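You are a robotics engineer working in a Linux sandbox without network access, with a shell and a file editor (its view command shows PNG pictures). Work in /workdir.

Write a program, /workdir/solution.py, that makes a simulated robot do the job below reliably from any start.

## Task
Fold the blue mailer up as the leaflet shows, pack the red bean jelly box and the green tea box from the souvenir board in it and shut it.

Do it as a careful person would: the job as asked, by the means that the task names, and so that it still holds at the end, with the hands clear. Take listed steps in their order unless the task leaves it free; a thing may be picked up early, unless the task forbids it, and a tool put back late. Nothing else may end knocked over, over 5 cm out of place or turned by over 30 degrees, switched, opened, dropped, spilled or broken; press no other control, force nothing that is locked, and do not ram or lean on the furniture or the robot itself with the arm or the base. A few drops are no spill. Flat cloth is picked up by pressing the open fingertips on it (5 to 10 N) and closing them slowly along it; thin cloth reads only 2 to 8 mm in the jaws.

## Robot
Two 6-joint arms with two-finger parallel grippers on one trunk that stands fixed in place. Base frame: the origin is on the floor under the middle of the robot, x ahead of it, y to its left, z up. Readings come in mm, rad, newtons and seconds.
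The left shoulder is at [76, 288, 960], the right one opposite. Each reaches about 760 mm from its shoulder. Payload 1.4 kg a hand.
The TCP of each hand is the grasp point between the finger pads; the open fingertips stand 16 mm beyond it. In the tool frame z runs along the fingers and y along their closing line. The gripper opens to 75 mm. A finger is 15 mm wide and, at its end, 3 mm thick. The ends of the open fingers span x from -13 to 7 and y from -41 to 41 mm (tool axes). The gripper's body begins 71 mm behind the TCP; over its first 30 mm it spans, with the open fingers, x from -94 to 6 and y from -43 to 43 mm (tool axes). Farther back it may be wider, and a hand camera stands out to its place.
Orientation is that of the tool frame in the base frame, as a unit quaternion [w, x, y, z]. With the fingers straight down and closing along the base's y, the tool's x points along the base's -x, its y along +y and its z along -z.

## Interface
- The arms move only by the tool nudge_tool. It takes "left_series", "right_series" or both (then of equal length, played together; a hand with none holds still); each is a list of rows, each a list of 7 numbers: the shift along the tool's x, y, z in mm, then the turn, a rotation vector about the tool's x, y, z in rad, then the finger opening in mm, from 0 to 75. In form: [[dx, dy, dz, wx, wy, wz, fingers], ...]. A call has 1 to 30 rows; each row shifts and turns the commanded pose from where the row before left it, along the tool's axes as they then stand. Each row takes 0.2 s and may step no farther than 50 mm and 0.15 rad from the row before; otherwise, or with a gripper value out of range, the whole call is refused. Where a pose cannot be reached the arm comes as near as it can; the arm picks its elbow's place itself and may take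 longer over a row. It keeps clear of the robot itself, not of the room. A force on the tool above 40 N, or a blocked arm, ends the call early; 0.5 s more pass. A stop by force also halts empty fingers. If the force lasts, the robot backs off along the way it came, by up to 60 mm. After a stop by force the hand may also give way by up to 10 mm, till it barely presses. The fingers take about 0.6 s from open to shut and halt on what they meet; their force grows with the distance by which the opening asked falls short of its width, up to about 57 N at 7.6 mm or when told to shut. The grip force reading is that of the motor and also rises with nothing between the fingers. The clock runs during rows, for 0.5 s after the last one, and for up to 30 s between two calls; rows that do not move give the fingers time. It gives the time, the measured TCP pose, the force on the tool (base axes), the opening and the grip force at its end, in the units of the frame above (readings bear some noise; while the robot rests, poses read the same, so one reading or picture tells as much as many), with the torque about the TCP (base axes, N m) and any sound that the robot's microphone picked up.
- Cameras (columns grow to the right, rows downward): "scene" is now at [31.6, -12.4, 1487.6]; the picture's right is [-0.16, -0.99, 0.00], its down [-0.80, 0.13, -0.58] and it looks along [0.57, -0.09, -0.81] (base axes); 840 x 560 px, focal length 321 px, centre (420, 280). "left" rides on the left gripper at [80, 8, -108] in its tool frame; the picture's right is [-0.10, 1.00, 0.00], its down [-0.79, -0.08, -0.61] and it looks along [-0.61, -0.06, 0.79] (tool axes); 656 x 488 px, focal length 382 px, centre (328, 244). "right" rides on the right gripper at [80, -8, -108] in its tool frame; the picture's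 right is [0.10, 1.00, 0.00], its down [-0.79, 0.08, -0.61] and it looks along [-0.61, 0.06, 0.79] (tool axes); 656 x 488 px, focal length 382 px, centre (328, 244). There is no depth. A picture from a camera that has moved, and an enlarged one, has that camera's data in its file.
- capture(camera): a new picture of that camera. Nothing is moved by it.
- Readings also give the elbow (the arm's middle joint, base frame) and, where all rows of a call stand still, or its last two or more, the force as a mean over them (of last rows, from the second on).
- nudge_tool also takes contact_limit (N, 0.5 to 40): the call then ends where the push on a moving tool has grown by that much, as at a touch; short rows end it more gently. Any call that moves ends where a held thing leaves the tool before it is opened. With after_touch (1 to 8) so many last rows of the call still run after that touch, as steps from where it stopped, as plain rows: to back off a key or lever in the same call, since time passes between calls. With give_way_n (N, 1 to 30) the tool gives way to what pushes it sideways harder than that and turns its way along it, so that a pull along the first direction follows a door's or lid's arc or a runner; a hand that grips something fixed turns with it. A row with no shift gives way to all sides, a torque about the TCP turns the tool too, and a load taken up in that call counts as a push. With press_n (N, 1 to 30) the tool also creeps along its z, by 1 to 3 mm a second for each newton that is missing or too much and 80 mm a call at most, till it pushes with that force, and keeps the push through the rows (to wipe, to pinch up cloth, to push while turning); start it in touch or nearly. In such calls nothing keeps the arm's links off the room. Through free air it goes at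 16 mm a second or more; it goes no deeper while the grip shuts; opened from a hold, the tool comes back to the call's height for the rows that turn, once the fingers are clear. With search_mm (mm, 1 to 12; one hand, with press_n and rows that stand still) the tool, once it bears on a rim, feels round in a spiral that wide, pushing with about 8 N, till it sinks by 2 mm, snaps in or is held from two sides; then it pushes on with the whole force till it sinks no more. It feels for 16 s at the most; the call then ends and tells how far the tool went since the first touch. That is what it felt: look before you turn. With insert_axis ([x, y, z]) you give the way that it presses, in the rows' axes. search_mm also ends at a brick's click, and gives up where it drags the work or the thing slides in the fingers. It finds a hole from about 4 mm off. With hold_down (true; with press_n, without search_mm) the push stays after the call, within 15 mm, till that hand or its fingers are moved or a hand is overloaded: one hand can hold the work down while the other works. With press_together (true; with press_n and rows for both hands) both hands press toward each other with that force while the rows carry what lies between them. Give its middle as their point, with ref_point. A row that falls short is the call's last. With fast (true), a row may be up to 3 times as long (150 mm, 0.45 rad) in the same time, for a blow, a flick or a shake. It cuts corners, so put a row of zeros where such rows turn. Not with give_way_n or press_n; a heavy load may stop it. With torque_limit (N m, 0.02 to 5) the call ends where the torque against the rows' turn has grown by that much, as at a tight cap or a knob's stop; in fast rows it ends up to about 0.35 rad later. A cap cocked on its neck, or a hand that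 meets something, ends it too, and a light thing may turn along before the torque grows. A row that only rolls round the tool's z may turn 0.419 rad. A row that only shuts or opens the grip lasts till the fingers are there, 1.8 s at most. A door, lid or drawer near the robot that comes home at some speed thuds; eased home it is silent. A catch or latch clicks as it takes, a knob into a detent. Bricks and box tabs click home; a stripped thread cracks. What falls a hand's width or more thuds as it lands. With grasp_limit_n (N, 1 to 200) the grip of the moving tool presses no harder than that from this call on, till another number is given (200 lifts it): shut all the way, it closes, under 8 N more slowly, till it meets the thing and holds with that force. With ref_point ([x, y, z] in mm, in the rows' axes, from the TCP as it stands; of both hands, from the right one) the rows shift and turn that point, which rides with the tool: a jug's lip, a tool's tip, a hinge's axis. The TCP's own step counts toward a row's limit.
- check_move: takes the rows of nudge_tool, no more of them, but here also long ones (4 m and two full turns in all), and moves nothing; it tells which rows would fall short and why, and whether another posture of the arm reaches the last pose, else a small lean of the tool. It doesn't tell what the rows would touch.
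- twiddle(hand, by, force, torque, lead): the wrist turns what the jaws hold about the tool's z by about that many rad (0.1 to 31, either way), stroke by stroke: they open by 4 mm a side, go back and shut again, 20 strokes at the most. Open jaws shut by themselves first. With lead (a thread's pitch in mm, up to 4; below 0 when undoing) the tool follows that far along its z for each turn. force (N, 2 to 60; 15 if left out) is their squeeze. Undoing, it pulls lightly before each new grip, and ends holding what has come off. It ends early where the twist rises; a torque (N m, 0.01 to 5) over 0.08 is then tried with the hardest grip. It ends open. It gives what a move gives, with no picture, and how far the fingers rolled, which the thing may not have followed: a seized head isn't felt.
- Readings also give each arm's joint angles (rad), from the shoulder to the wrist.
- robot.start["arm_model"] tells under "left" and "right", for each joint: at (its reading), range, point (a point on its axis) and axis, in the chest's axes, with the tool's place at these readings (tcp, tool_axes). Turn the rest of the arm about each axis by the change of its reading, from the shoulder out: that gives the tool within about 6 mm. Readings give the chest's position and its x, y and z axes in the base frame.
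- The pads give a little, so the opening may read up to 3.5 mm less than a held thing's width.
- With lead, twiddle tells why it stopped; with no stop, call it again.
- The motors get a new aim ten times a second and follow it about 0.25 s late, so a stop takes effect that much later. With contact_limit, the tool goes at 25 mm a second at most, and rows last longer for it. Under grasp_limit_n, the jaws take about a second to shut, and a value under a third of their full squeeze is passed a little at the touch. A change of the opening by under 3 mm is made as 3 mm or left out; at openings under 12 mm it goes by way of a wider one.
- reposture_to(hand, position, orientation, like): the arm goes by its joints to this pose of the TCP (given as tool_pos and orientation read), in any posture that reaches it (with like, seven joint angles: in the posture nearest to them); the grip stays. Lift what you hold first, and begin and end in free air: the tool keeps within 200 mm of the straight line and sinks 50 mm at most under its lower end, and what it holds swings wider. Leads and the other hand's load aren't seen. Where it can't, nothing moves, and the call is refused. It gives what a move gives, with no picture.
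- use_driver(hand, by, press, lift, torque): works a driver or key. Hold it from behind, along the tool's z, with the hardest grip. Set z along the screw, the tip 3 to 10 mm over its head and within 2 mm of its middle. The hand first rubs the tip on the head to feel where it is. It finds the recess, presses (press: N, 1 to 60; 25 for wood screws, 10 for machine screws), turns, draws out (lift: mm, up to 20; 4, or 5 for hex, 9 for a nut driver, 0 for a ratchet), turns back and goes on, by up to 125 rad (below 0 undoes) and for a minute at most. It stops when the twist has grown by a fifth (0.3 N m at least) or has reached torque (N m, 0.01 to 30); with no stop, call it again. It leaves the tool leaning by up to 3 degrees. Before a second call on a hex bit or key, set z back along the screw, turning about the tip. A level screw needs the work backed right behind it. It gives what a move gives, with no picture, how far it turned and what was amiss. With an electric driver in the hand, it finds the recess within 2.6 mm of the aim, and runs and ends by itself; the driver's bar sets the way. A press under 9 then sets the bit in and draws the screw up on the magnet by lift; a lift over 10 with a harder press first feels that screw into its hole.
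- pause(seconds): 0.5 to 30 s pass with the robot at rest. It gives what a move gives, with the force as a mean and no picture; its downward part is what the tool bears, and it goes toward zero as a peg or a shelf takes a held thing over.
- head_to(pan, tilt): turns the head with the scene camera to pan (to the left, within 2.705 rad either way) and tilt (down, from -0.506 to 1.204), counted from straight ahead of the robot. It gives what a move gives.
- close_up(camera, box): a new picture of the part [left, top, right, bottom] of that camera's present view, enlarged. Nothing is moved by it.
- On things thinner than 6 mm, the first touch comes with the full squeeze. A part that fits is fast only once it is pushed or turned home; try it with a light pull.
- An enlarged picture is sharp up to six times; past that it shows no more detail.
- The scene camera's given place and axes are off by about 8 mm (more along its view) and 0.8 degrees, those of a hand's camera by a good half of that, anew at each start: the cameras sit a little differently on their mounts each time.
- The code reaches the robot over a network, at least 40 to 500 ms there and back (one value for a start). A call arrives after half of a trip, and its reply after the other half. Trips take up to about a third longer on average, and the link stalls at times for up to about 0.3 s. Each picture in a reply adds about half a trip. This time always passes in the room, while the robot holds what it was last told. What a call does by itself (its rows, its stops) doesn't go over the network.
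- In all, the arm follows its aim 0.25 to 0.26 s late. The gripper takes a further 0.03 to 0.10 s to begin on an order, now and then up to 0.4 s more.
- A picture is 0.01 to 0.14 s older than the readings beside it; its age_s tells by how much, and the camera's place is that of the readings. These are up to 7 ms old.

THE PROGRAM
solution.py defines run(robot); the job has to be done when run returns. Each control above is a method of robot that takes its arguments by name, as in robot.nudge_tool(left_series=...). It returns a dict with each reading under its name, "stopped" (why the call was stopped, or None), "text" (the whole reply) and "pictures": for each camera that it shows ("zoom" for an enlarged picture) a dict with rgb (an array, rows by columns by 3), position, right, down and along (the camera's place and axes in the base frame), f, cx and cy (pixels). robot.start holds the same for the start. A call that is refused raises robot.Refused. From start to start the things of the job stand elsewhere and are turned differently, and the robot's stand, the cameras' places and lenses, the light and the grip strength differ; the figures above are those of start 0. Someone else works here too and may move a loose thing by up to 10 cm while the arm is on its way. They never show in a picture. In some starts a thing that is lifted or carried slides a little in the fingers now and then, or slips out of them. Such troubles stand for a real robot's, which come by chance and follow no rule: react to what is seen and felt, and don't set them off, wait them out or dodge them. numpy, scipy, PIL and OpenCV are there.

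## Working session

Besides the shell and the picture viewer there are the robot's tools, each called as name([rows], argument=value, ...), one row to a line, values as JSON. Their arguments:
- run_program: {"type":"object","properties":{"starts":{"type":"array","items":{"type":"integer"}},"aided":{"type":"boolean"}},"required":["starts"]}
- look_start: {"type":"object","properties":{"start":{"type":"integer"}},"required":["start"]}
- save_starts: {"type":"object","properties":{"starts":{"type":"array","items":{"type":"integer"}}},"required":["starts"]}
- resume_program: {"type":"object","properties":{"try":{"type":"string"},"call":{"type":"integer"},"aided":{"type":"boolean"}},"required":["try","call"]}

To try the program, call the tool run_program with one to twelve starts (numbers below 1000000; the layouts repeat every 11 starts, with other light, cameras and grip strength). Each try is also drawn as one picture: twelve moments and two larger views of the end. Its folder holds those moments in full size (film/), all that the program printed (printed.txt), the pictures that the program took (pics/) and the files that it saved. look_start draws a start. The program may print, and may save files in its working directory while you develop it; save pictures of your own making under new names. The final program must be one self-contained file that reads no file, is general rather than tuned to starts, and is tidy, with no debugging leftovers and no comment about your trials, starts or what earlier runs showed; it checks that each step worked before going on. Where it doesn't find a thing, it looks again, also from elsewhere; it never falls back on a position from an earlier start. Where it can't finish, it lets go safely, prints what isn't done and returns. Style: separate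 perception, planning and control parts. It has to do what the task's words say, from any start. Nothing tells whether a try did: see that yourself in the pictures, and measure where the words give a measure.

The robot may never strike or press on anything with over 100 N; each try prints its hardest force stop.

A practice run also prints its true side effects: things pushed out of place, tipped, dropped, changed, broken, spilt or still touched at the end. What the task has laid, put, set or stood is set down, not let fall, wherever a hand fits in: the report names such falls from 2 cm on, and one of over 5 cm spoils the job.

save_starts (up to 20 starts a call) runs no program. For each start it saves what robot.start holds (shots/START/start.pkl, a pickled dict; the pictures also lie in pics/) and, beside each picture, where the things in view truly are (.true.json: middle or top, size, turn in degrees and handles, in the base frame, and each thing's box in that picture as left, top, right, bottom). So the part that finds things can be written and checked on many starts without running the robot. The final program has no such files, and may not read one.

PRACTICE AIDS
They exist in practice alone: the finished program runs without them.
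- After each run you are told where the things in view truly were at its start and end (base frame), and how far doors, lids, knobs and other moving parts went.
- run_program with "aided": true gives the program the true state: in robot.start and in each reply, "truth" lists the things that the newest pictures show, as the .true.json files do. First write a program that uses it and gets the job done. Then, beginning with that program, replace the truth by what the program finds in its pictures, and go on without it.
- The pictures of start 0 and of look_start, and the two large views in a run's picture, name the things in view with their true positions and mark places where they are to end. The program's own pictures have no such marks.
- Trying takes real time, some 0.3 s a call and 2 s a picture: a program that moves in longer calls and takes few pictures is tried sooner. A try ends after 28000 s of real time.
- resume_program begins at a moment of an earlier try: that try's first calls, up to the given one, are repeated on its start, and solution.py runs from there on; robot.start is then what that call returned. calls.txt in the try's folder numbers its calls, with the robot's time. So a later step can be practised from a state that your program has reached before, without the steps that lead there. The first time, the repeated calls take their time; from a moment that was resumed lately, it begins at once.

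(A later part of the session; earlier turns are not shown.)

```bash
cd /workdir && cat src/10_geometry.py src/20_mailer.py src/70_job.py
```

```text
import math
import re
from collections import namedtuple
from functools import lru_cache

import cv2
import numpy as np
from scipy.spatial import cKDTree
from scipy.spatial.transform import Rotation

# ---------------------------------------------------------------------------
# Geometry (millimetres; angles in degrees unless they are joint angles)
# ---------------------------------------------------------------------------
X, Y, Z = np.eye(3)
HANDS = ("left", "right")


class Trouble(Exception):
    """A step cannot be done."""


def unit(v):
    v = np.asarray(v, float)
    return v / math.sqrt(v @ v)


def cross(a, b):
    return np.array([a[1] * b[2] - a[2] * b[1], a[2] * b[0] - a[0] * b[2], a[0] * b[1] - a[1] * b[0]])


def from_rotvec(v):
    return cv2.Rodrigues(np.asarray(v, float))[0]


def to_rotvec(R):
    return Rotation.from_matrix(R).as_rotvec()


def turn(axis, degrees):
    return from_rotvec(unit(axis) * math.radians(degrees))


def axes_from(z, x=None, y=None):
    """Axes with the given z whose x (or y) is nearest to the given direction."""
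    z = unit(z)
    if x is None:
        x = cross(y, z)
    x = unit(x - z * np.dot(x, z))
    return np.column_stack([x, cross(z, x), z])


class Frame:
    """A rigid placement: origin p and axes R."""

    def __init__(self, p=(0, 0, 0), R=np.eye(3)):
        self.p, self.R = np.asarray(p, float), R

    def __call__(self, points):
        return np.asarray(points, float) @ self.R.T + self.p

    def __matmul__(self, other):
        return Frame(self(other.p), self.R @ other.R)

    def local(self, points):
        return (np.asarray(points, float) - self.p) @ self.R

    def inverse(self):
        return Frame(-self.p @ self.R, self.R.T)

    def shifted(self, by):
        return Frame(self.p + by, self.R)

    def turned(self, R, about):
        return Frame(about + R @ (self.p - about), R @ self.R)

    def towards(self, other, share):
        return Frame(self.p + (other.p - self.p) * share, self.R @ from_rotvec(to_rotvec(self.R.T @ other.R) * share))


def placed(point, R, at):
    """The frame with axes R whose own point `at` lies on `point`."""
    return Frame(np.asarray(point, float) - R @ np.asarray(at, float), R)


# ---------------------------------------------------------------------------
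# The mailer's cut. Its frame: origin on the table under the middle of the
# floor panel, y towards the lid. Side +1 is the right one (x > 0).
# ---------------------------------------------------------------------------
CARD = 3.0
SPRING = 13.0
SIDES = (1, -1)
SUFFIX = {1: "R", -1: "L"}
Panel = namedtuple("Panel", "parent hinge outward outline")
Card = namedtuple("Card", "points sheets")          # the mailer as an obstacle: points on it, and its panels' frames


def _cut():
    def mirrored(points):
        return [(-x, y) for x, y in points][::-1]

    corner = [(56 + 22 * math.cos(a), 269 + 22 * math.sin(a)) for a in np.linspace(0, math.pi / 2, 5)]
    notch = [(-11 * math.cos(a), -122 + 11 * math.sin(a)) for a in np.linspace(0, math.pi, 7)]
    ear = [(90.5, 60), (139, 60), (142.7, 64), (142.7, 104), (118, 118), (90.5, 120)]
    wing = [(83, 125), (93, 127), (103, 131.5), (113, 139.5), (124, 151.5), (138.4, 171), (138.4, 206), (83, 225.5)]
    cut = {
        "floor": Panel(None, (0, 0), (0, 1), [(-93.4, -56.5), (93.4, -56.5), (93.4, 56.5), (-93.4, 56.5)]),
        "front": Panel("floor", (0, -56.5), (0, -1), [(-90.5, -122), *notch, (90.5, -122), (90.5, -56.5), (-90.5, -56.5)]),
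        "back": Panel("floor", (0, 56.5), (0, 1), [(-90.5, 56.5), (90.5, 56.5), (90.5, 122), (-90.5, 122)]),
        "lid": Panel("back", (0, 121.5), (0, 1), [(-83, 122), (83, 122), (83, 232.3), (-83, 232.3)]),
        "tuck": Panel("lid", (0, 231), (0, 1), [(-78, 232.3), (78, 232.3), *corner, *mirrored(corner)]),
    }
    for side in SIDES:
        s = SUFFIX[side]
        for name, parent, (x, y), outline in (
                ("fear", "front", (89.7, -84), [(x, -y) for x, y in ear][::-1]),
                ("bear", "back", (89.7, 84), ear),
                ("outer", "floor", (93.4, 0), [(93.4, -58), (159, -58), (159, 58), (93.4, 58)]),
                ("top", "outer" + s, (158.2, 0), [(159, -54.2), (164.9, -54), (164.9, 54), (159, 54.2)]),
                ("inner", "top" + s, (164.9, 0), [(164.9, -54), (228.5, -51.2), (228.5, 51.2), (164.9, 54)]),
                ("wing", "lid", (82, 188), wing)):
            cut[name + s] = Panel(parent, (side * x, y), (side, 0), outline if side > 0 else mirrored(outline))
    return cut


PANELS = _cut()
NAMES = list(PANELS)
LENGTH = {name: max(np.subtract(panel.outline, panel.hinge) @ panel.outward) for name, panel in PANELS.items()}
SLOTS = [[(side * 86.4 + dx, y + dy) for dx, dy in ((-2.3, -12), (-2.3, 12), (2.3, 12), (2.3, -12))]
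         for side in SIDES for y in (30, -30)]


def inside(outline, points):
    a = np.asarray(outline, float)[:, None]
    b = np.roll(a, -1, 0)
    x, y = points[None, :, 0], points[None, :, 1]
    crossing = (b[..., 0] - a[..., 0]) * (y - a[..., 1]) / (b[..., 1] - a[..., 1] + 1e-12) + a[..., 0]
    return (((a[..., 1] > y) != (b[..., 1] > y)) & (x < crossing)).sum(0) % 2 == 1


def _edge_samples(step=5.0):
    """Rows of: panel, x, y, outward normal x, y, whether another panel joins there."""
    rows = []
    for k, (name, panel) in enumerate(PANELS.items()):
        for ring in [panel.outline] + (SLOTS if name == "floor" else []):
            for a, b in zip(np.array(ring), np.roll(ring, -1, 0)):
                count = max(1, round(np.linalg.norm(b - a) / step))
                normal = unit([b[1] - a[1], a[0] - b[0]])
                points = a + np.outer((np.arange(count) + 0.5) / count, b - a)
                joined = np.any([inside(p.outline, points + 0.8 * normal) for p in PANELS.values()], 0)
                rows += [(k, *p, *normal, j and ring is panel.outline) for p, j in zip(points, joined)]
    return np.array(rows)


EDGES = _edge_samples()


def _surface_samples(step=14.0):
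    samples = {}
    for k, (name, panel) in enumerate(PANELS.items()):
        low, high = np.min(panel.outline, 0), np.max(panel.outline, 0)
        grid = np.mgrid[low[0] + step:high[0] - 5:step, low[1] + step:high[1] - 5:step].reshape(2, -1).T
        points = np.vstack([grid[inside(panel.outline, grid)], EDGES[EDGES[:, 0] == k, 1:3][::2]])
        samples[name] = np.c_[points, np.zeros(len(points))]
    return samples


SURFACES = _surface_samples()


def rest_angle(top):
    """Where a crease comes to rest after it has been bent this far."""
    return 0.6 * (top - 13)


def strength(name):
    """The moment (N mm) under which a crease gives way; it has bent by SPRING degrees by then."""
    return 1.1 * np.ptp(np.array(PANELS[name].outline) @ np.abs(PANELS[name].outward[::-1]))


class Mailer:
    """The mailer as it stands: its frame and the angle of each crease (0 is flat)."""

    def __init__(self, frame, angles=None):
        self.frame = frame
        self.angles = {name: 0.0 for name in NAMES[1:]} | (angles or {})
        self.panels = {"floor": frame @ Frame([0, 0, CARD / 2])}      # a panel's own z is 0 inside the card
        for name in NAMES[1:]:
            parent, hinge, outward, _ = PANELS[name]
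            R = turn([outward[1], -outward[0], 0], self.angles[name])
            self.panels[name] = self.panels[parent] @ Frame().turned(R, np.array([*hinge, 0]))

    def bent(self, angles):
        return Mailer(self.frame, self.angles | angles)

    def loaded(self, name, point, force):
        """The shape while a force on a panel strains the free creases that carry it."""
        angles = {}
        while (name := PANELS[name].parent) != "floor":
            crease = self.crease(name)
            if name == "lid" or self.angles["outerL"] < 80 and self.angles["outerR"] < 80:
                angles[name] = self.angles[name] + SPRING * cross(point - crease.p, force) @ crease.R[:, 0] / strength(name)
        return self.bent(angles)

    def moved(self, frame):
        return Mailer(frame, self.angles)

    def card(self, without=()):
        sheets = {name: frame for name, frame in self.panels.items() if name not in without}
        return Card(np.vstack([frame(SURFACES[name]) for name, frame in sheets.items()]), sheets)

    def crease(self, name):
        """A crease's frame: its panel turns about x, and lies along y while it is flat."""
        parent, hinge, outward, _ = PANELS[name]
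        return self.panels[parent] @ Frame([*hinge, 0], axes_from(Z, y=np.array([*outward, 0.0])))

    def around(self, name, along, radius, angle, under=0.0):
        """The point at a radius and angle from a crease, `along` it, and `under` a panel standing at that angle."""
        return self.crease(name)(np.multiply.outer(along, X) + turn(X, angle) @ [0, radius, -under])


# ---------------------------------------------------------------------------
# The job
# ---------------------------------------------------------------------------
def cheapest(routes, what):
    best = min(routes, key=lambda route: route.cost, default=Route(math.inf, None, []))
    if not math.isfinite(best.cost):
        raise Trouble("no way was found to " + what)
    return best


class Straddles:
    """The ways to set the jaws across a flap: places along its crease, leans in its plane, and either finger inside."""

    def __init__(self, name, places, leans):
        self.name = name
        self.along, self.lean, self.flip = np.array([(a, b, c) for a in places for b in leans for c in SIDES], float).T
        self.axes = np.array([turn(Z, lean) @ axes_from(-Y, y=Z * flip) for lean, flip in zip(self.lean, self.flip)])
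        self.corner = TIP - np.outer(np.sign(self.axes[:, 1, 0].round(3)), X) * FINGER_EDGE
        self.cost = (self.lean / 15) ** 2

    def stop(self, mailer, radius, angle, tool, grip, push=NO_PUSH, inner=0.0, under=0.0):
        """The fingertips' leading corner, `inner` towards the inner finger, lies at a radius and angle from the crease.

        The tool stands as if it held the flap at the angle `tool`.
        """
        return Stop(mailer.around(self.name, self.along, radius, angle, under),
                    mailer.crease(self.name).R @ turn(X, tool) @ self.axes, mailer.card(without=[self.name]),
                    grip, push, self.corner + np.outer(self.flip, Y) * inner)

    def astride(self, mailer, radius, angle, tool):
        """Two stops that bring the open jaws down over the edge of a flap, which may lie aslant between them."""
        slant = (LENGTH[self.name] - radius) * math.sin(math.radians(tool - angle))
        stop = self.stop(mailer, radius, angle, tool, round(abs(slant)) + 17, NO_PUSH, slant / 2)
        return [stop._replace(at=stop.at + Z * (LENGTH[self.name] - radius + 10)), stop]


def poke(mailer, name, along, angle, radius, under=5.0, force=0.0, shift=NO_PUSH):
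    """The stop at which the shut fingertips push a panel, which stands at an angle, square to its face."""
    shape = mailer.bent({name: angle})
    push = shape.crease(name).R @ turn(X, angle) @ Z * force
    shape = shape.loaded(name, shape.around(name, along, radius, angle), push)
    return Stop(shape.around(name, along, radius, angle, under) + shift, ANY_AXES, shape.card(), 0, push, BALL)


SET = 0.6                   # the share of a bend that a crease keeps when it is held for a while
OVERBEND = 148
UPRIGHT = 88
PLACES = {"front": (-60, -30, 30, 60), "tuck": (-40, 0, 40), "inner": (-35, 0, 35), "wing": (0,), "fear": (0,), "bear": (0, 10, 18)}


class Job:
    def __init__(self, body, mailer):
        self.body, self.mailer = body, mailer
        self.room = Room(mailer.frame.p[2])
        self.hands = Hands(body, self.room)

    def clear(self):
        for hand in HANDS:
            self.hands.park(hand, self.mailer)

    def let_go(self):
        for hand in HANDS:
            self.body.move({hand: [Aim(push=NO_PUSH), Aim(grip=min(75, self.body.opening(hand) + 16))]}, wait=1, grasp_limit_n=200)
            self.hands.leave(hand, self.mailer)

    def held_routes(self, stops, cost, hands=HANDS):
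        return [self.room.held_route(self.body.arms[hand], stops, cost) for hand in hands]

    def prise_routes(self, m, name, top=42):
        ways = Straddles(name, PLACES[name.rstrip("LR")], range(-36, 37, 12))
        grip = min(75, LENGTH[name] + 10)
        push = -Z * (20 if name.startswith("inner") else 27) - m.crease(name).R[:, 1] * 4
        stops = [ways.stop(m, -7, 0, 87.5, grip, -Z * 2, grip / 2 + 1.5, -CARD / 2)]
        stops += [ways.stop(m, -7, 0, 90 + roll, grip - 7, push, grip / 2 - 1, -CARD / 2) for roll in (-2.5, 7, 16, 28, top)]
        return self.held_routes(stops, 2 * ways.cost)

    def prise(self, name, top=42):
        """Raises a flat panel: one fingertip presses beside the crease, the other takes the edge, and the hand rolls."""
        m, body = self.mailer, self.body
        _, hand, aims, _ = cheapest(self.prise_routes(m, name, top), "raise the " + name)
        self.hands.reach(hand, aims[0], m, exactly=True)
        body.move({hand: [Aim(push=aims[1].push * Z), aims[1]]}, wait=1, grasp_limit_n=12)
        body.move({hand: [Aim(grip=0)]}, wait=2)
        snug = max(body.opening(hand), LENGTH[name]) - 5.5
        self.mark("grip", hand, name)
        body.move({hand: [aim._replace(grip=grip) for aim, grip in zip(aims[2:], (0, 0, snug, snug))]}, step=22)
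        self.mark("roll", hand, name)
        last = body.drives[hand].pose
        body.move({hand: [Aim(last, 75, NO_PUSH), Aim(last.shifted(Z * 5 - last.R[:, 2] * 10))]}, step=8, grasp_limit_n=200)
        self.mailer = m.bent({name: top * 0.45})
        self.hands.leave(hand, self.mailer)

    def crease_routes(self, m, name, top):
        ways = Straddles(name, PLACES[name.rstrip("LR")], range(-36, 37, 12))
        now, r = m.angles[name], LENGTH[name] - (11 if top > 160 else 16)
        routes = []
        for first, turned in sorted({(max(now, a), b) for a in (40, 52, 64) for b in (130, 118)}):
            stops = ways.astride(m, r, now, first)
            stops += [ways.stop(m, r, angle, angle, 0, -Z * 3) for angle in np.linspace(first, turned, 6)]
            last = 105 if top > 160 else turned
            stops += [ways.stop(m, r, turned + (top - turned) * a, turned + (last - turned) * b, 0, -Z * push, inner)
                      for a, b, push, inner in ((0.3, 0, 4, -1), (0.65, 0.3, 5, -3), (1, 1, 7, -4))]
            stops += [ways.stop(m, r, top, last, 20, NO_PUSH, -10, under) for under in (10, 75)]
            routes += self.held_routes(stops, ways.cost + (first - now) ** 2 / 400 + (130 - turned) / 4)
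        return routes

    def crease(self, name, top):
        """Takes a raised flap by its edge, folds it right over and presses it down to an angle."""
        m, body = self.mailer, self.body
        _, hand, aims, _ = cheapest(self.crease_routes(m, name, top), "fold the " + name)
        self.take(hand, aims)
        self.mark("pinch", hand, name)
        body.move({hand: aims[3:8]}, step=20)
        self.mark("turned", hand, name)
        body.move({hand: aims[8:11]}, step=15, wait=1, grasp_limit_n=8)
        body.pause(8)
        self.mark("press", hand, name)
        body.move({hand: aims[11:]}, step=10, grasp_limit_n=200)
        self.mailer = m.bent({name: SET * (top - 6)})
        self.hands.leave(hand, self.mailer)

    def take(self, hand, aims):
        """Pinches a flap: over it, astride it, and with it in line with the fingers."""
        body = self.body
        self.hands.reach(hand, aims[0], self.mailer)
        body.settle(hand)
        body.move({hand: [aims[1]]}, step=10)
        body.move({hand: [Aim(grip=aims[1].grip - 15 if aims[1].grip > 26 else 0)]}, wait=1)
        body.move({hand: [aims[2]]}, step=10, wait=1)

    def shift_routes(self, m, name, goal):
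        ways = Straddles(name, PLACES[name.rstrip("LR")], range(-45, 46, 15))
        now, r = m.angles[name], LENGTH[name] - 22
        routes = []
        for first, last in sorted({(max(now, a), max(now, b)) for a in (42, 65) for b in (42, 65, 88)}):
            rest = max(now, rest_angle(max(first, last)))
            stops = ways.astride(m, r, now, first)
            stops += [ways.stop(m.moved(m.frame.towards(goal, share)), r, angle, angle, 0, -Z * 2)
                      for share, angle in np.linspace((0, first), (1, last), 7)]
            stops += ways.astride(m.moved(goal), r, rest, last)[::-1]
            routes += self.held_routes(stops, ways.cost / 2 + (first + last) / 30)
        return routes

    def shift(self, goal):
        """Slides the mailer by a raised flap to another place, or as much of the way as one hold allows."""
        m = self.mailer
        handles = [name for name in ("front", "innerL", "innerR", "wingL", "wingR", "tuck") if m.angles[name] > 14
                   and m.crease(name).R[2, 2] > 0.99]
        for share in (1, 0.65, 0.35):
            end = m.frame.towards(goal, share)
            routes = [route._replace(cost=route.cost + np.linalg.norm(PANELS[name].hinge) / 40)
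                      for name in handles for route in self.shift_routes(m, name, end)]
            if any(math.isfinite(route.cost) for route in routes):
                break
        _, hand, aims, _ = cheapest(routes, "move the mailer")
        self.take(hand, aims)
        self.mark("taken", hand)
        self.body.move({hand: aims[3:-2]}, step=20)
        self.mark("there", hand)
        self.body.move({hand: [aims[-2]._replace(grip=aims[-2].grip - 12), *aims[-2:]]}, step=10)
        self.mailer = m.moved(end)
        self.hands.leave(hand, self.mailer)
        return share == 1

    def lift_routes(self, m):
        ways = Straddles("tuck", PLACES["tuck"], range(-45, 46, 15))
        back, lid, tuck = (m.angles[name] for name in ("back", "lid", "tuck"))
        routes = []
        for first, top in ((a, b) for a in (45, 70) for b in (135, 125, 115)):
            stops = ways.astride(m, 36, tuck, max(tuck, first - back - lid))
            for angle, tool in np.linspace((back, max(back + lid + tuck, first)), (top, top - 10), 8):
                shape = m.bent({"back": angle, "lid": lid if angle == back else 0})
                stops.append(ways.stop(shape, 36, tool - angle - shape.angles["lid"], tool - angle - shape.angles["lid"], 0,
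                                       shape.panels["lid"].R[:, 1] * 6 * (angle > back)))
            stops += [ways.stop(m.bent({"back": angle}), 36, -10, -10, 0) for angle in (0.85 * top, 0.7 * top)]
            stops += ways.astride(m.bent({"back": SET * top, "lid": 0}), 36, 3, -5)[::-1]
            routes += [self.with_holder(m, route, stops, [(x, y, -y / 30) for x in (-60, 0, 60) for y in (-40, -20)], 15)
                       for route in self.held_routes(stops, ways.cost / 2 + np.abs(ways.along) / 20 + (first - 45) / 15 + (135 - top) / 5)]
        return routes

    def lift_lid(self):
        """Takes the lid by its raised tuck flap and draws it up, taut, so that the back wall rises with it."""
        m, body = self.mailer, self.body
        hand, aims = self.hold_for(self.lift_routes(m), "lift the lid")
        self.take(hand, aims)
        self.mark("taken", hand, "back")
        body.move({hand: aims[3:6]}, step=12)
        self.mark("half", hand, "back")
        body.move({hand: aims[6:-4]}, step=12)
        self.mark("up", hand, "back")
        body.move({hand: [Aim(push=NO_PUSH)]})
        body.pause(8)
        self.mark("held", hand, "back")
        body.move({hand: aims[-4:]}, step=15)
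        self.end(hand, m.bent({"back": 72, "tuck": 5}))

    def back_routes(self, m):
        now, routes = m.angles["back"], []
        for x in (-55, 0, 55):
            places = [(now, 115, 30), (now, 115, 12)] + [(a, r, 5, 2.5) for a, r in zip(np.linspace(now + 5, 130, 4), (115, 115, 110, 90))]
            places += [(OVERBEND, 55, 5, 4), (120, 80, 8), (100, 100, 8), (88, 120, 16)]
            spots = [(side * far, -30, 1 + abs(side * far - x) / 40) for side in SIDES for far in (115, 148)]
            routes += self.poke_routes(m, [poke(m, "back", x, *place) for place in places], spots, 15)
        return routes

    def fold_back(self, force=16):
        """A fingertip pushes the back wall over from behind, so far that it springs back no more than to upright."""
        m, body = self.mailer, self.body
        hand, aims = self.begin(self.back_routes(m), "fold the back wall")
        body.follow(hand, aims[1:2], within=4)
        body.move({hand: aims[2:-3]}, step=15)
        body.move({hand: [Aim(push=unit(unit(aims[-4].push) - Z) * force)]})
        self.mark("pressed", hand, "back")
        body.pause(10)
        self.mark("held", hand, "back")
        body.move({hand: aims[-3:]}, step=15)
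        self.end(hand, m.bent({"back": SET * OVERBEND}))

    def with_holder(self, m, route, stops, spots, force=12):
        """Adds the other hand, pressing on one of the spots (x, y, cost), to a route."""
        if not math.isfinite(route.cost):
            return route
        solid, card = arm_solid(self.body.arms[route.hand], route.aims), swept(stops)
        holds = [self.room.press(self.body.arms[OTHER[route.hand]], m.frame([x, y, CARD + 4]), force, card, solid) for x, y, _ in spots]
        costs = [hold.cost + spot[2] for hold, spot in zip(holds, spots)]
        return route._replace(cost=route.cost + min(costs), hold=holds[np.argmin(costs)].aims)

    def poke_routes(self, m, stops, spots, force=12):
        return [self.with_holder(m, self.room.route(arm, stops), stops, spots, force) for arm in self.body.arms.values()]

    def hold_for(self, routes, what):
        """Chooses the cheapest route and holds the mailer for it; returns the working hand and its aims."""
        _, hand, aims, hold = cheapest(routes, what)
        if len(hold) == 1:
            self.hands.reach(OTHER[hand], hold[0], self.mailer)
        else:
            self.take(OTHER[hand], hold)
            self.body.settle(OTHER[hand], 2.5)
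            self.body.move({OTHER[hand]: hold[3:4]})
            self.mailer = self.mailer.bent({"front": UPRIGHT})
        self.parting = hold[4:]
        return hand, aims

    def begin(self, routes, what):
        hand, aims = self.hold_for(routes, what)
        self.hands.reach(hand, aims[0], self.mailer)
        self.body.settle(hand)
        return hand, aims

    def end(self, hand, mailer):
        self.hands.leave(hand, mailer.bent({"front": self.mailer.angles["front"]}))
        self.mailer = mailer
        if self.parting:
            self.body.move({OTHER[hand]: [Aim(push=NO_PUSH), Aim(grip=self.parting[0].grip), Aim(), *self.parting]}, step=10)
        self.hands.leave(OTHER[hand], mailer)

    def sweep_routes(self, m, name, to, rest):
        def stops(m):
            way, r = np.sign(to - now), LENGTH[name] - 12
            along = np.sign(m.crease(name).R[2, 0]) * (-10 if name.startswith("wing") else 0)
            return ([poke(m, name, along, now, radius, way * 14) for radius in (r + 25, r)]
                    + [poke(m, name, along, angle, r, way * 5, way * strength(name) / r)
                       for angle in np.linspace(now + way * 8, to, 2 + int(abs(to - now) / 25))]
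                    + [poke(m, name, along, angle, r, way * under) for angle, under in (((to + rest) / 2, 8), (rest, 18))])

        now = m.angles[name]
        if name.startswith("fear"):
            held = stops(m.bent({"front": UPRIGHT}))
            return [self.with_front_held(m, self.room.route(arm, held), held) for arm in self.body.arms.values()]
        return self.poke_routes(m, stops(m), [(-PANELS[name].outward[0] * x, 0, x / 100) for x in (0, 30, 60)])

    def sweep(self, name, to, rest):
        """A fingertip sweeps an ear or a wing round, past the angle at which it is to rest."""
        m, body = self.mailer, self.body
        hand, aims = self.begin(self.sweep_routes(m, name, to, rest), "fold the flap " + name)
        body.follow(hand, aims[1:-2], within=3.5)
        self.mark("in", hand, name)
        body.pause(10)
        body.move({hand: aims[-2:]}, step=10)
        self.end(hand, m.bent({name: rest}))

    def side_routes(self, m, side):
        outer, top, inner = (part + SUFFIX[side] for part in ("outer", "top", "inner"))
        ways = Straddles(inner, (-25, -12, 0, 12, 25), range(-48, 49, 12))
        start, strip, bent = (m.angles[name] for name in (outer, top, inner))

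        def stop(wall, strip, flap, radius, tool=90, grip=0, under=3, force=0):
            shape = m.bent({outer: wall, top: strip})
            push = shape.crease(inner).R @ turn(X, flap) @ Z * force
            return ways.stop(shape, radius, flap, tool - wall - strip, grip, push, grip / 2 + 1, under)

        routes = []
        for low in (38, 46):
            stops = [stop(start, strip, bent, radius, max(low, start + strip + bent - 10), under=12) for radius in (85, 48)]
            stops += [stop(wall, strip, bent, radius, np.clip(wall + strip + bent - 35, low, 75), grip)
                      for wall, radius, grip in zip(np.linspace(start + 10, 88, 5), (48, 48, 45, 30, 14), (0, 15, 35, 52, 52))]
            stops += [stop(90, 20, 28, 12, 75, 52, force=5), stop(90, 42, 30, 12, 75, 52, force=6), stop(90, 64, 32, 12, 78, 52, under=2, force=6),
                      stop(90, 66, 32, 44, 80, 52, under=2, force=3), stop(90, 70, 48, 46, 84, 48, under=2, force=2),
                      stop(90, 74, 66, 48, 88, 39, under=2), stop(90, 80, 82, 52, grip=25, under=2), stop(90, 90, 90, 54, grip=10, under=2),
                      stop(90, 90, 90, 54, grip=30, under=12), stop(90, 90, 90, -20, grip=30, under=12)]
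            routes += [self.with_front_held(m, route, stops)
                       for route in self.held_routes(stops, ways.cost / 4 + np.abs(ways.along) / 25)]
        return routes

    def with_front_held(self, m, route, stops):
        """Adds the other hand, holding the front wall upright and down, to a route."""
        if not math.isfinite(route.cost):
            return route
        ways = Straddles("front", (-45, -25, 25, 45), range(-60, 61, 10))
        now = m.angles["front"]
        points = swept(stops).points
        card = Card(points[m.frame.local(points)[:, 1] > -50], {})
        holds = ways.astride(m, 35, now, 85) + [ways.stop(m, 35, UPRIGHT, 85, 0),
                                                ways.stop(m, 35, UPRIGHT, UPRIGHT, 0, -Z * 12)._replace(card=card)]
        holds += ways.astride(m, 35, max(now, 55), 85)[::-1]
        hold = self.room.held_route(self.body.arms[OTHER[route.hand]], holds, ways.cost / 8 + np.abs(ways.along) / 10,
                                    arm_solid(self.body.arms[route.hand], route.aims))
        return route._replace(cost=route.cost + hold.cost, hold=hold.aims)

    def roll_side(self, side):
        """Lifts a side wall, rolls it over the ears and squeezes its tabs home."""
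        m, body = self.mailer, self.body
        _, hand, aims, holds = cheapest(self.side_routes(m, side), "roll a side wall")
        self.take(OTHER[hand], holds)
        body.move({OTHER[hand]: holds[3:]})
        self.hands.reach(hand, aims[0], m)
        for k, aim in enumerate(aims[1:], 1):
            body.follow(hand, [aim], within=4 if k < 7 else 99)
            if k == 14:
                body.move({hand: [Aim(grip=0)]}, wait=2)
                checkpoint(self, "sq%d" % side)
            self.mark(k, hand, "inner" + SUFFIX[side], pic=k == 14)
        self.mailer = m.bent({part + SUFFIX[side]: 90 for part in ("outer", "top", "inner")})
        self.hands.leave(hand, self.mailer)
        body.move({OTHER[hand]: [Aim(push=NO_PUSH), Aim(grip=25), Aim(), Aim(), holds[0]._replace(grip=25)]}, step=10)
        self.hands.leave(OTHER[hand], self.mailer)
```

```bash
cd /workdir && cat src/30_arm.py src/45_planning.py
```

```text
# ---------------------------------------------------------------------------
# Arm model
# ---------------------------------------------------------------------------
class Arm:
    """Kinematics of one arm, as read and as it truly stands.

    Joints: azimuth, shoulder, elbow, wrist pitch, wrist yaw, roll (rad).
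    """

    LINKS = (20.0, 264.0, 252.3, 73.9)
    FOREARM_BEND = -0.2401
    WRIST_TO_TCP = np.array([44.1, 0, 166.3])
    LOW = np.array([-2.5, -1.53, 0.27, -1.53, -1.53, -2.05])
    HIGH = np.array([2.5, 2.05, 3.05, 1.53, 1.53, 2.05])
    STIFFNESS = np.array([80, 80, 80, 30, 15, 15.0])               # N m / rad
    FRICTION = np.radians([0.22, 0.72, 0.6, 0.42, 0.44, 0.4])      # how far a joint trails its command
    BACKLASH = np.radians([0.14, 0.02, 0.01, 0.02, 0.02, 0.08])
    FLEX = np.radians([0, 0.06, 0.05, 0.45, 0.7, 0])               # per N m of weight
    # Spread of the errors: joint zeros, foot shift, foot tilt, camera shift, camera turn.
    ERROR_SPREAD = np.r_[np.radians([1, 1.5, 1.5, 3, 2, 2]), 8, 5, 5, np.radians([0.6, 0.8]),
                         5, 4, 6, np.radians([0.4, 0.4, 0.3])]
    # Balls that cover the links, as blends of shoulder, elbow, knuckle, wrist and wrist motor.
    BALLS = np.maximum(0, 1 - np.abs(np.r_[0.3, 0.55, 0.8, np.linspace(1, 2, 6), 2.5, 3, 3.5, 4][:, None] - np.arange(5)))
    UPPER_ARM = slice(0, 4)
    LOWER_ARM = slice(5, None)
    BALL_RADIUS = 35.0

    def __init__(self, hand):
        self.hand = hand
        self.side = 1 if hand == "left" else -1
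        self.foot = np.array([60.0, 300 * self.side, 960])
        self.set_errors(np.zeros(len(self.ERROR_SPREAD)))

    def set_errors(self, errors):
        self.errors = errors
        self.misplaced = Frame().turned(from_rotvec([errors[9], errors[10], 0]), self.foot).shifted(errors[6:9])

    def joints(self, reply):
        j, s = reply[self.hand + "_joint angles"], self.side
        return np.array([-s * j[0], j[1], j[3], j[4], s * (j[5] - math.pi / 2), -s * j[6]])

    def chain(self, q):
        """The tool's frame, and a point on each joint's axis with that axis."""
        out = np.array([math.cos(q[0]), math.sin(q[0]), 0])
        across = np.array([-out[1], out[0], 0])

        def way(angle):
            return math.cos(angle) * Z + math.sin(angle) * out

        pitch = q[1] + q[2] + q[3]
        shoulder = self.foot + self.LINKS[0] * out
        elbow = shoulder + self.LINKS[1] * way(q[1])
        knuckle = elbow + self.LINKS[2] * way(q[1] + q[2] + self.FOREARM_BEND)
        wrist = knuckle + self.LINKS[3] * way(pitch)
        normal = way(pitch - math.pi / 2)
        z = way(pitch) * math.cos(q[4]) + across * math.sin(q[4])
        x = -normal * math.cos(q[5]) - cross(z, normal) * math.sin(q[5])
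        R = np.column_stack([x, cross(z, x), z])
        return (Frame(wrist + R @ self.WRIST_TO_TCP, R), np.array([self.foot, shoulder, elbow, knuckle, wrist, wrist]),
                np.array([Z, across, across, across, normal, z]))

    def read_pose(self, q):
        return self.chain(q)[0]

    def postures(self, p, R):
        """For true tool poses: joint readings, their margin to the limits (below 0: out of reach), the balls."""
        l0, l1, l2, l3 = self.LINKS
        R = self.misplaced.R.T @ R
        w = self.misplaced.local(p) - R @ self.WRIST_TO_TCP - self.foot
        azimuth = np.arctan2(w[:, 1], w[:, 0])
        out = np.c_[np.cos(azimuth), np.sin(azimuth), np.zeros(len(w))]
        x, y, z = R.transpose(2, 0, 1)
        yaw = np.arcsin(np.clip(z[:, 1] * out[:, 0] - z[:, 0] * out[:, 1], -1, 1))
        pitch = (np.arctan2((z * out).sum(1), z[:, 2]) + 0.5) % (2 * math.pi) - 0.5
        r, h = np.hypot(w[:, 0], w[:, 1]) - l0 - l3 * np.sin(pitch), w[:, 2] - l3 * np.cos(pitch)
        span = np.hypot(r, h)
        bend = np.arccos(np.clip((span * span - l1 * l1 - l2 * l2) / (2 * l1 * l2), -1, 1))
        shoulder = np.arctan2(r, h) - np.arctan2(l2 * np.sin(bend), l1 + l2 * np.cos(bend))
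        elbow = bend - self.FOREARM_BEND

        def upright(ahead, up):
            return out * ahead[:, None] + Z * up[:, None]

        normal = upright(-np.cos(pitch), np.sin(pitch))
        roll = np.arctan2((normal * y).sum(1), -(normal * x).sum(1))
        q = np.c_[azimuth, shoulder, elbow, pitch - shoulder - elbow, yaw, roll] - self.errors[:6]
        margin = np.minimum(np.minimum(q - self.LOW, self.HIGH - q).min(1), (l1 + l2 - 2 - span) / 60)
        corners = [l0 * out, upright(l0 + l1 * np.sin(shoulder), l1 * np.cos(shoulder)), upright(l0 + r, h), w, w + 66 * normal]
        return q, margin, self.misplaced(self.foot + self.BALLS @ np.stack(corners, 1))

    def weight_torques(self, q):
        tool, points, axes = self.chain(q)
        masses = ((1, 1.2, (points[1] + points[2]) / 2), (2, 1.0, (points[2] + points[3]) / 2),
                  (3, 0.45, (points[3] + points[4]) / 2), (4, 0.4, points[4]), (5, 0.7, points[4] + 70 * tool.R[:, 2]))
        torques = np.zeros(6)
        for last, kg, centre in masses:
            lever = centre - points
            torques[:last + 1] += (9.81e-3 * kg * (lever[:, 0] * axes[:, 1] - lever[:, 1] * axes[:, 0]))[:last + 1]
        return torques

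    def push_torques(self, q, force, at):
        """Joint torques (N m) with which the tool's point `at` exerts this force."""
        tool, points, axes = self.chain(q)
        return np.cross(axes, tool(at) - points) @ force / 1000

    def give(self, q, heading):
        """How far the links stand from the motors' readings; heading is each joint's last way of moving."""
        return self.FLEX * self.weight_torques(q) - self.BACKLASH * heading

    def true_pose(self, q, give=0):
        return self.misplaced @ self.read_pose(q + self.errors[:6] + give)

    def true_camera(self, q, give, mount):
        e = self.errors
        return self.true_pose(q, give) @ Frame(mount.p + e[11:14], from_rotvec(e[14:17]) @ mount.R)

    def solve(self, pose):
        """Joint readings at which the tool truly stands at a pose, and their margin to the limits."""
        q, margin = (part[0] for part in self.postures(pose.p[None], pose.R[None])[:2])
        return q - self.FLEX * self.weight_torques(q), margin

    def led_pose(self, pose, force, at):
        """Where the command stands while the tool, at this pose, exerts a force."""
        q = self.solve(pose)[0]
        return self.true_pose(q + self.push_torques(q, force, at) / self.STIFFNESS)


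# The gripper in the tool's frame. Sections of a finger: distance from its tip, least x, thickness.
TIP = np.array([0, 0, 16.0])
BALL = np.array([0, 0, 12.0])        # middle of the shut fingertips, which poke like a ball of about 4 mm radius
FINGER = np.array([(0, -6, 2.5), (30, -33, 7.5), (58, -58, 20), (74, -94, 29), (87, -94, 29)])
FINGER_EDGE = 6.5
FINGER_LINES = np.array([(x, side, z) for side in SIDES for x, z in ((3, 13), (3, -60), (-3, 13), (-66, -58))], float)
BLOCKS = np.array([[(-94, -47, -100), (7, 47, -71)], [(-74, -30, -195), (-14, 30, -100)],
                   [(-14, -12, -135), (70, 12, -105)], [(66, -22, -140), (100, 22, -102)]], float)


def hand_hulls(opening):
    """Corners of the gripper's convex pieces."""
    fingers = [np.array([(x, side * (opening / 2 + y), TIP[2] - back) for back, least, thick in pair
                         for y in (0, thick) for x in (least, FINGER_EDGE)])
               for side in SIDES for pair in zip(FINGER, FINGER[1:])]
    return fingers + [np.array([(x, y, z) for z in block[:, 2] for y in block[:, 1] for x in block[:, 0]])
                      for block in BLOCKS]


def hand_distance(points, opening):
    """About how far points (in the tool's frame) lie outside the gripper."""
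    def outside(*excess):
        return np.sqrt(sum(np.maximum(e, 0) ** 2 for e in excess)) + np.minimum(np.maximum.reduce(excess), 0)

    x, y, z = points[..., 0], np.abs(points[..., 1]), points[..., 2]
    back, across = TIP[2] - z, y - opening / 2
    least, thick = (np.interp(back, FINGER[:, 0], FINGER[:, k]) for k in (1, 2))
    distance = outside(np.maximum(x - FINGER_EDGE, 0.74 * (least - x)), np.maximum(-across, across - thick),
                       np.maximum(-back, back - FINGER[-1, 0]))
    for low, high in BLOCKS:
        distance = np.minimum(distance, outside(np.maximum(low[0] - x, x - high[0]), y - high[1],
                                                np.maximum(low[2] - z, z - high[2])))
    return distance


# ---------------------------------------------------------------------------
# Planning: poses and ways that the arms reach without touching what they should not
# ---------------------------------------------------------------------------
RANDOM = np.random.default_rng(0)
NO_PUSH = np.zeros(3)
NOTHING = np.zeros((0, 4))
BENCH_FRONT, BENCH_TOP = 165.0, 925.0           # the robot's own stand
FIELD_LOW, FIELD_HIGH, FIELD_STEP = np.array([-150, 0, -250]), np.array([155, 120, 70]), 2.5

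# Where the tool should truly be, its opening, and the force that its point `at` should exert (None: as before).
Aim = namedtuple("Aim", "pose grip push at", defaults=(None, None, None, None))
# The tool's point `at` is to be on `point`, with one of the given axes; card: the mailer's points at that moment.
Stop = namedtuple("Stop", "point axes card grip push at", defaults=(0, NO_PUSH, TIP))
Route = namedtuple("Route", "cost hand aims hold", defaults=((),))       # hold: aims of the other hand


def _all_axes():
    axes = []
    for tilt in range(0, 91, 10):
        count = max(1, round(30 * math.sin(math.radians(tilt))))
        for azimuth in np.arange(count) * 360 / count:
            lean = turn(turn(Z, azimuth) @ X, tilt) @ axes_from(-Z, x=X)
            axes += [lean @ turn(Z, roll) for roll in range(0, 360, 20)]
    return np.array(axes)


ANY_AXES = _all_axes()


@lru_cache(maxsize=None)
def hand_field(opening):
    grid = np.stack(np.meshgrid(*(np.arange(a, b + 1, FIELD_STEP, dtype=np.float32) for a, b in zip(FIELD_LOW, FIELD_HIGH)),
                                indexing="ij"), -1)
    return hand_distance(grid, opening).astype(np.float32)


@lru_cache(maxsize=None)
def hand_skin(opening):
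    shares = np.array([[1, 0], [0.5, 0.5], [0, 1]])
    return thinned(np.vstack([np.kron(np.kron(shares, shares), shares) @ hull for hull in hand_hulls(opening)]), 12)


def thinned(points, step):
    return points[np.unique(np.floor(points / step), axis=0, return_index=True)[1]]


def swept(stops):
    """The card at all these stops at once."""
    return Card(thinned(np.vstack([stop.card.points for stop in stops]), 8), stops[0].card.sheets)


def balls(centres, radius):
    return np.c_[centres, np.full(len(centres), radius)]


def arm_solid(arm, aims):
    """Balls (x, y, z, radius) that stand for an arm, and for its command, at all these aims."""
    parts = [NOTHING]
    for aim in aims:
        for pose in [aim.pose] + ([arm.led_pose(aim.pose, aim.push, aim.at)] if np.any(aim.push) else []):
            parts += [balls(pose(hand_skin(round(aim.grip))), 0),
                      balls(arm.postures(pose.p[None], pose.R[None])[2][0], arm.BALL_RADIUS)]
    return thinned(np.vstack(parts), 14)


def hand_gaps(p, R, opening, points):
    """For each tool pose and point: its distance from the gripper, and how far it is behind the fingertips."""
    local = points.astype(np.float32) @ R.astype(np.float32) - (p[:, None] @ R).astype(np.float32)
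    local[..., 1] = np.abs(local[..., 1])
    field = hand_field(5 * round(opening / 5))
    cell = [np.clip((local[..., k] - float(FIELD_LOW[k])) / FIELD_STEP + 0.5, 0, field.shape[k] - 1).astype(np.int32)
            for k in range(3)]
    return field[tuple(cell)], float(TIP[2]) - local[..., 2]


class Room:
    """The table top and what stands on it beside the mailer."""

    def __init__(self, table):
        self.table = table
        self.things = NOTHING

    def strain(self, arm, p, R, opening, card, solid, berth=0.0, leeway=7):
        """Joint angles for tool poses, and a cost for nearing limits and obstacles (infinite where it won't do).

        The fingertips may touch the card and the table unless a berth is asked for.
        """
        q, margin, links = arm.postures(p, R)
        cost = np.where(margin > 0.06, (np.maximum(0, 0.25 - margin) / 0.1) ** 2, np.inf)
        cost += np.maximum(0, -arm.side * q[:, 0] - 0.7) ** 2

        def charge(shortfall):
            live = np.isfinite(cost)
            if live.any():
                short = np.maximum(shortfall(p[live], R[live], links[live]).reshape(live.sum(), -1).max(1), 0)
                cost[live] += np.where(short < leeway, (short / 2) ** 2, np.inf)

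        def wanted(back):
            return np.maximum(np.clip(0.16 * (back - 25), -4, 10), berth or -4)

        def table(p, R, links):
            corners = np.vstack(hand_hulls(opening))
            x, z = (p[:, k:k + 1] + R[:, k] @ corners.T for k in (0, 2))
            lower = links[:, arm.LOWER_ARM] - arm.BALL_RADIUS
            return np.c_[self.table + wanted(TIP[2] - corners[:, 2]) - z, np.minimum(BENCH_FRONT - x, BENCH_TOP - z),
                         self.table + 10 - lower[..., 2], np.minimum(BENCH_FRONT - lower[..., 0], BENCH_TOP - lower[..., 2]) + 18]

        def own_arm(p, R, links):
            return 55 - hand_distance((links[:, arm.UPPER_ARM] - p[:, None]) @ R, opening)

        def links_near(points, radius):
            tree = cKDTree(points)
            reach = arm.BALL_RADIUS + radius + 12
            return lambda p, R, links: reach - tree.query(links, distance_upper_bound=reach)[0]

        def near(points):
            return points[np.linalg.norm(points[:, :3] - p.mean(0), axis=1) < 270 + np.ptp(p, axis=0).max()]

        def hand_card(p, R, links):
            gap, back = hand_gaps(p, R, opening, near(card.points))
            return wanted(back) - gap

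        def pierced(p, R, links):
            ends = p[:, None] + (FINGER_LINES + np.sign(FINGER_LINES) * Y * opening / 2) @ R.transpose(0, 2, 1)
            through = np.zeros(len(p), bool)
            for name, frame in card.sheets.items():
                a, b = frame.local(ends).reshape(len(p), -1, 2, 3).transpose(2, 0, 1, 3)
                pose, line = np.nonzero(a[..., 2] * b[..., 2] < 0)
                a, b = a[pose, line], b[pose, line]
                through[pose[inside(PANELS[name].outline, a + (b - a) * a[:, 2:] / (a - b)[:, 2:])]] = True
            return through * 10.0

        def hand_solid(p, R, links):
            return 14 + near(solid)[:, 3] - hand_gaps(p, R, opening, near(solid)[:, :3])[0]

        solid = np.vstack([solid, self.things])
        checks = [table, own_arm, pierced, links_near(card.points, 0)] + [links_near(solid[solid[:, 3] == r, :3], r) for r in set(solid[:, 3])]
        for check in checks + [hand_card] * bool(len(near(card.points))) + [hand_solid] * bool(len(near(solid))):
            charge(check)
        return q, cost

    def route(self, arm, stops, solid=NOTHING):
        """Chooses the tool's axes at each stop so that the arm is strained and turned least."""
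        layers = []
        for stop in stops:
            p = stop.point - (stop.axes @ stop.at[..., None])[..., 0]
            q, cost = self.strain(arm, p, stop.axes, stop.grip, stop.card, solid)
            live = np.flatnonzero(np.isfinite(cost))
            q, cost, axes, before = q[live], cost[live], stop.axes[live], None
            if layers and len(live):
                q0, cost0, axes0 = layers[-1][:3]
                swing = np.degrees(np.arccos(np.clip((axes.reshape(-1, 9) @ axes0.reshape(-1, 9).T - 1) / 2, -1, 1)))
                total = cost0 + np.where((swing < 36) & (np.abs(q[:, 5:] - q0[:, 5]) < 1), (swing / 25) ** 2, np.inf)
                cost, before = cost + total.min(1), total.argmin(1)
            if not np.isfinite(cost).any():
                return Route(math.inf, arm.hand, [None] * len(layers))
            layers.append((q, cost, axes, p[live], np.broadcast_to(stop.at, p.shape)[live], before))
        aims, k = [], np.argmin(cost)
        for stop, (_, _, axes, p, at, before) in zip(stops[::-1], layers[::-1]):
            aims.insert(0, Aim(Frame(p[k], axes[k]), stop.grip, stop.push, at[k]))
            k = None if before is None else before[k]
        return Route(float(cost.min()), arm.hand, aims)

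    def held_route(self, arm, stops, cost, solid=NOTHING):
        """Like route, for a hand that keeps one of several holds throughout; each hold has a cost of its own."""
        cost, places = np.array(cost, float), []
        for k, stop in enumerate(stops):
            places.append(stop.point - (stop.axes @ stop.at[..., None])[..., 0])
            cost[arm.postures(places[k], stop.axes)[1] <= 0.06] = np.inf
            if not np.isfinite(cost).any():
                return Route(math.inf, arm.hand, [None] * k)
        for k, (stop, p) in enumerate(zip(stops, places)):
            live = np.isfinite(cost)
            cost[live] += self.strain(arm, p[live], stop.axes[live], stop.grip, stop.card, solid)[1]
            if not np.isfinite(cost).any():
                return Route(math.inf, arm.hand, [None] * (100 + k))
        k = np.argmin(cost)
        return Route(float(cost[k]), arm.hand, [Aim(Frame(p[k], stop.axes[k]), stop.grip, stop.push, stop.at[k])
                                                for stop, p in zip(stops, places)])

    def press(self, arm, point, force, card, solid):
        """The route on which the shut fingertips press down on a point, as hard as the arm's command may lead."""
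        p = point - ANY_AXES @ BALL
        q, cost = self.strain(arm, p, ANY_AXES, 0, card, solid)
        tries = [(k, share) for k in np.argsort(cost + ANY_AXES[:, 2, 2])[:40] for share in (1, 0.8, 0.6) if np.isfinite(cost[k])]
        if not tries:
            return Route(math.inf, arm.hand, [])
        aims = [Aim(Frame(p[k], ANY_AXES[k]), 0, -Z * force * share, BALL) for k, share in tries]
        led = [arm.led_pose(aim.pose, aim.push, BALL) for aim in aims]
        cost = np.array([cost[k] + 15 * (1 - share) + 0.3 * ANY_AXES[k, 2, 2] for k, share in tries])
        cost += Room(0).strain(arm, np.array([a.p for a in led]), np.array([a.R for a in led]), 0, Card(card.points[:0], {}), solid)[1] / 4
        return Route(float(cost.min()), arm.hand, [aims[np.argmin(cost)]])

    def standoff(self, arm, pose, opening, card, solid):
        """A pose in free air from which a straight move leads to this one."""
        back = -pose.R[:, 2]
        ways = [unit(a * back + b * Z + side) for a, b in ((1, 0), (1, 1), (0, 1), (0.2, 0.2))
                for side in [NO_PUSH] + [turn(Z, k * 45) @ X * 0.6 for k in range(8)]]
        shifts = np.array([way * length for length in (30, 50, 75, 12) for way in ways] + [NO_PUSH])
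        R = np.repeat(pose.R[None], len(shifts), 0)
        cost = np.arange(len(shifts)) / 50
        for share, berth in zip(np.arange(1, 9) / 8, (0, 2, 4, 6, 7, 8, 8, 16)):
            cost += np.minimum(self.strain(arm, pose.p + shifts * share, R, opening, card, solid, berth, 50)[1], 1000)
        return pose.shifted(shifts[np.argmin(cost)])

    def way(self, arm, start, end, opening, card, solid):
        """Poses between which the joints can go straight from one pose to another through free air."""
        ends = [arm.postures(pose.p[None], pose.R[None])[0][0] for pose in (start, end)]
        scale = np.array([450, 450, 400, 250, 180, 120])

        def length(a, b):
            return np.linalg.norm((a - b) * scale, axis=-1)

        def free_share(a, b, berth):
            qs = np.linspace(a, b, 3 + int(length(a, b) / 16))[1:-1]
            poses = [arm.true_pose(q) for q in qs]
            p, R = np.array([pose.p for pose in poses]), np.array([pose.R for pose in poses])
            midway = np.minimum(length(qs, ends[0]), length(qs, ends[1])) > 70
            blocked = np.zeros(len(qs), bool)
            for part, wanted in ((midway, berth), (~midway, 12)):
                if part.any():
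                    blocked[part] = self.strain(arm, p[part], R[part], opening, card, solid, wanted)[1] > 10
            return np.argmax(blocked) / (len(qs) + 1) if blocked.any() else 1

        trees = [[[q]] for q in ends]          # two trees of branches grow towards each other
        for k in range(700):
            berth = 28 if k < 120 else 14
            mine, theirs = trees[k % 2], trees[1 - k % 2]
            branch = mine[0]
            if k:
                pose = arm.true_pose(mine[RANDOM.integers(len(mine))][-1] if k > 30 else branch[0])
                pose = pose.shifted(Z * RANDOM.uniform(0, 130) - pose.R[:, 2] * RANDOM.uniform(0, 90))
                q = arm.postures(pose.p[None], pose.R[None])[0][0] + RANDOM.normal(0, min(15 + k, 110), 6) / scale
                q = np.clip(q + (theirs[0][0] - q) * RANDOM.uniform() ** 2, arm.LOW + 0.2, arm.HIGH - 0.2)
                branch = min(mine, key=lambda branch: length(branch[-1], q))
                share = free_share(branch[-1], q, berth) - 0.15
                if share * length(branch[-1], q) < 20:
                    continue
                branch = branch + [branch[-1] + (q - branch[-1]) * share]
                mine.append(branch)
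            other = min(theirs, key=lambda other: length(other[-1], branch[-1]))
            if free_share(branch[-1], other[-1], berth) == 1:
                way = (branch + other[::-1])[::1 if k % 2 == 0 else -1]
                for i in range(len(way) - 2, 0, -1):
                    if free_share(way[i - 1], way[i + 1], berth) == 1:
                        del way[i]
                return [arm.true_pose(q) for q in way[1:-1]] + [end]
        raise Trouble("the %s arm has no free way" % arm.hand)
```

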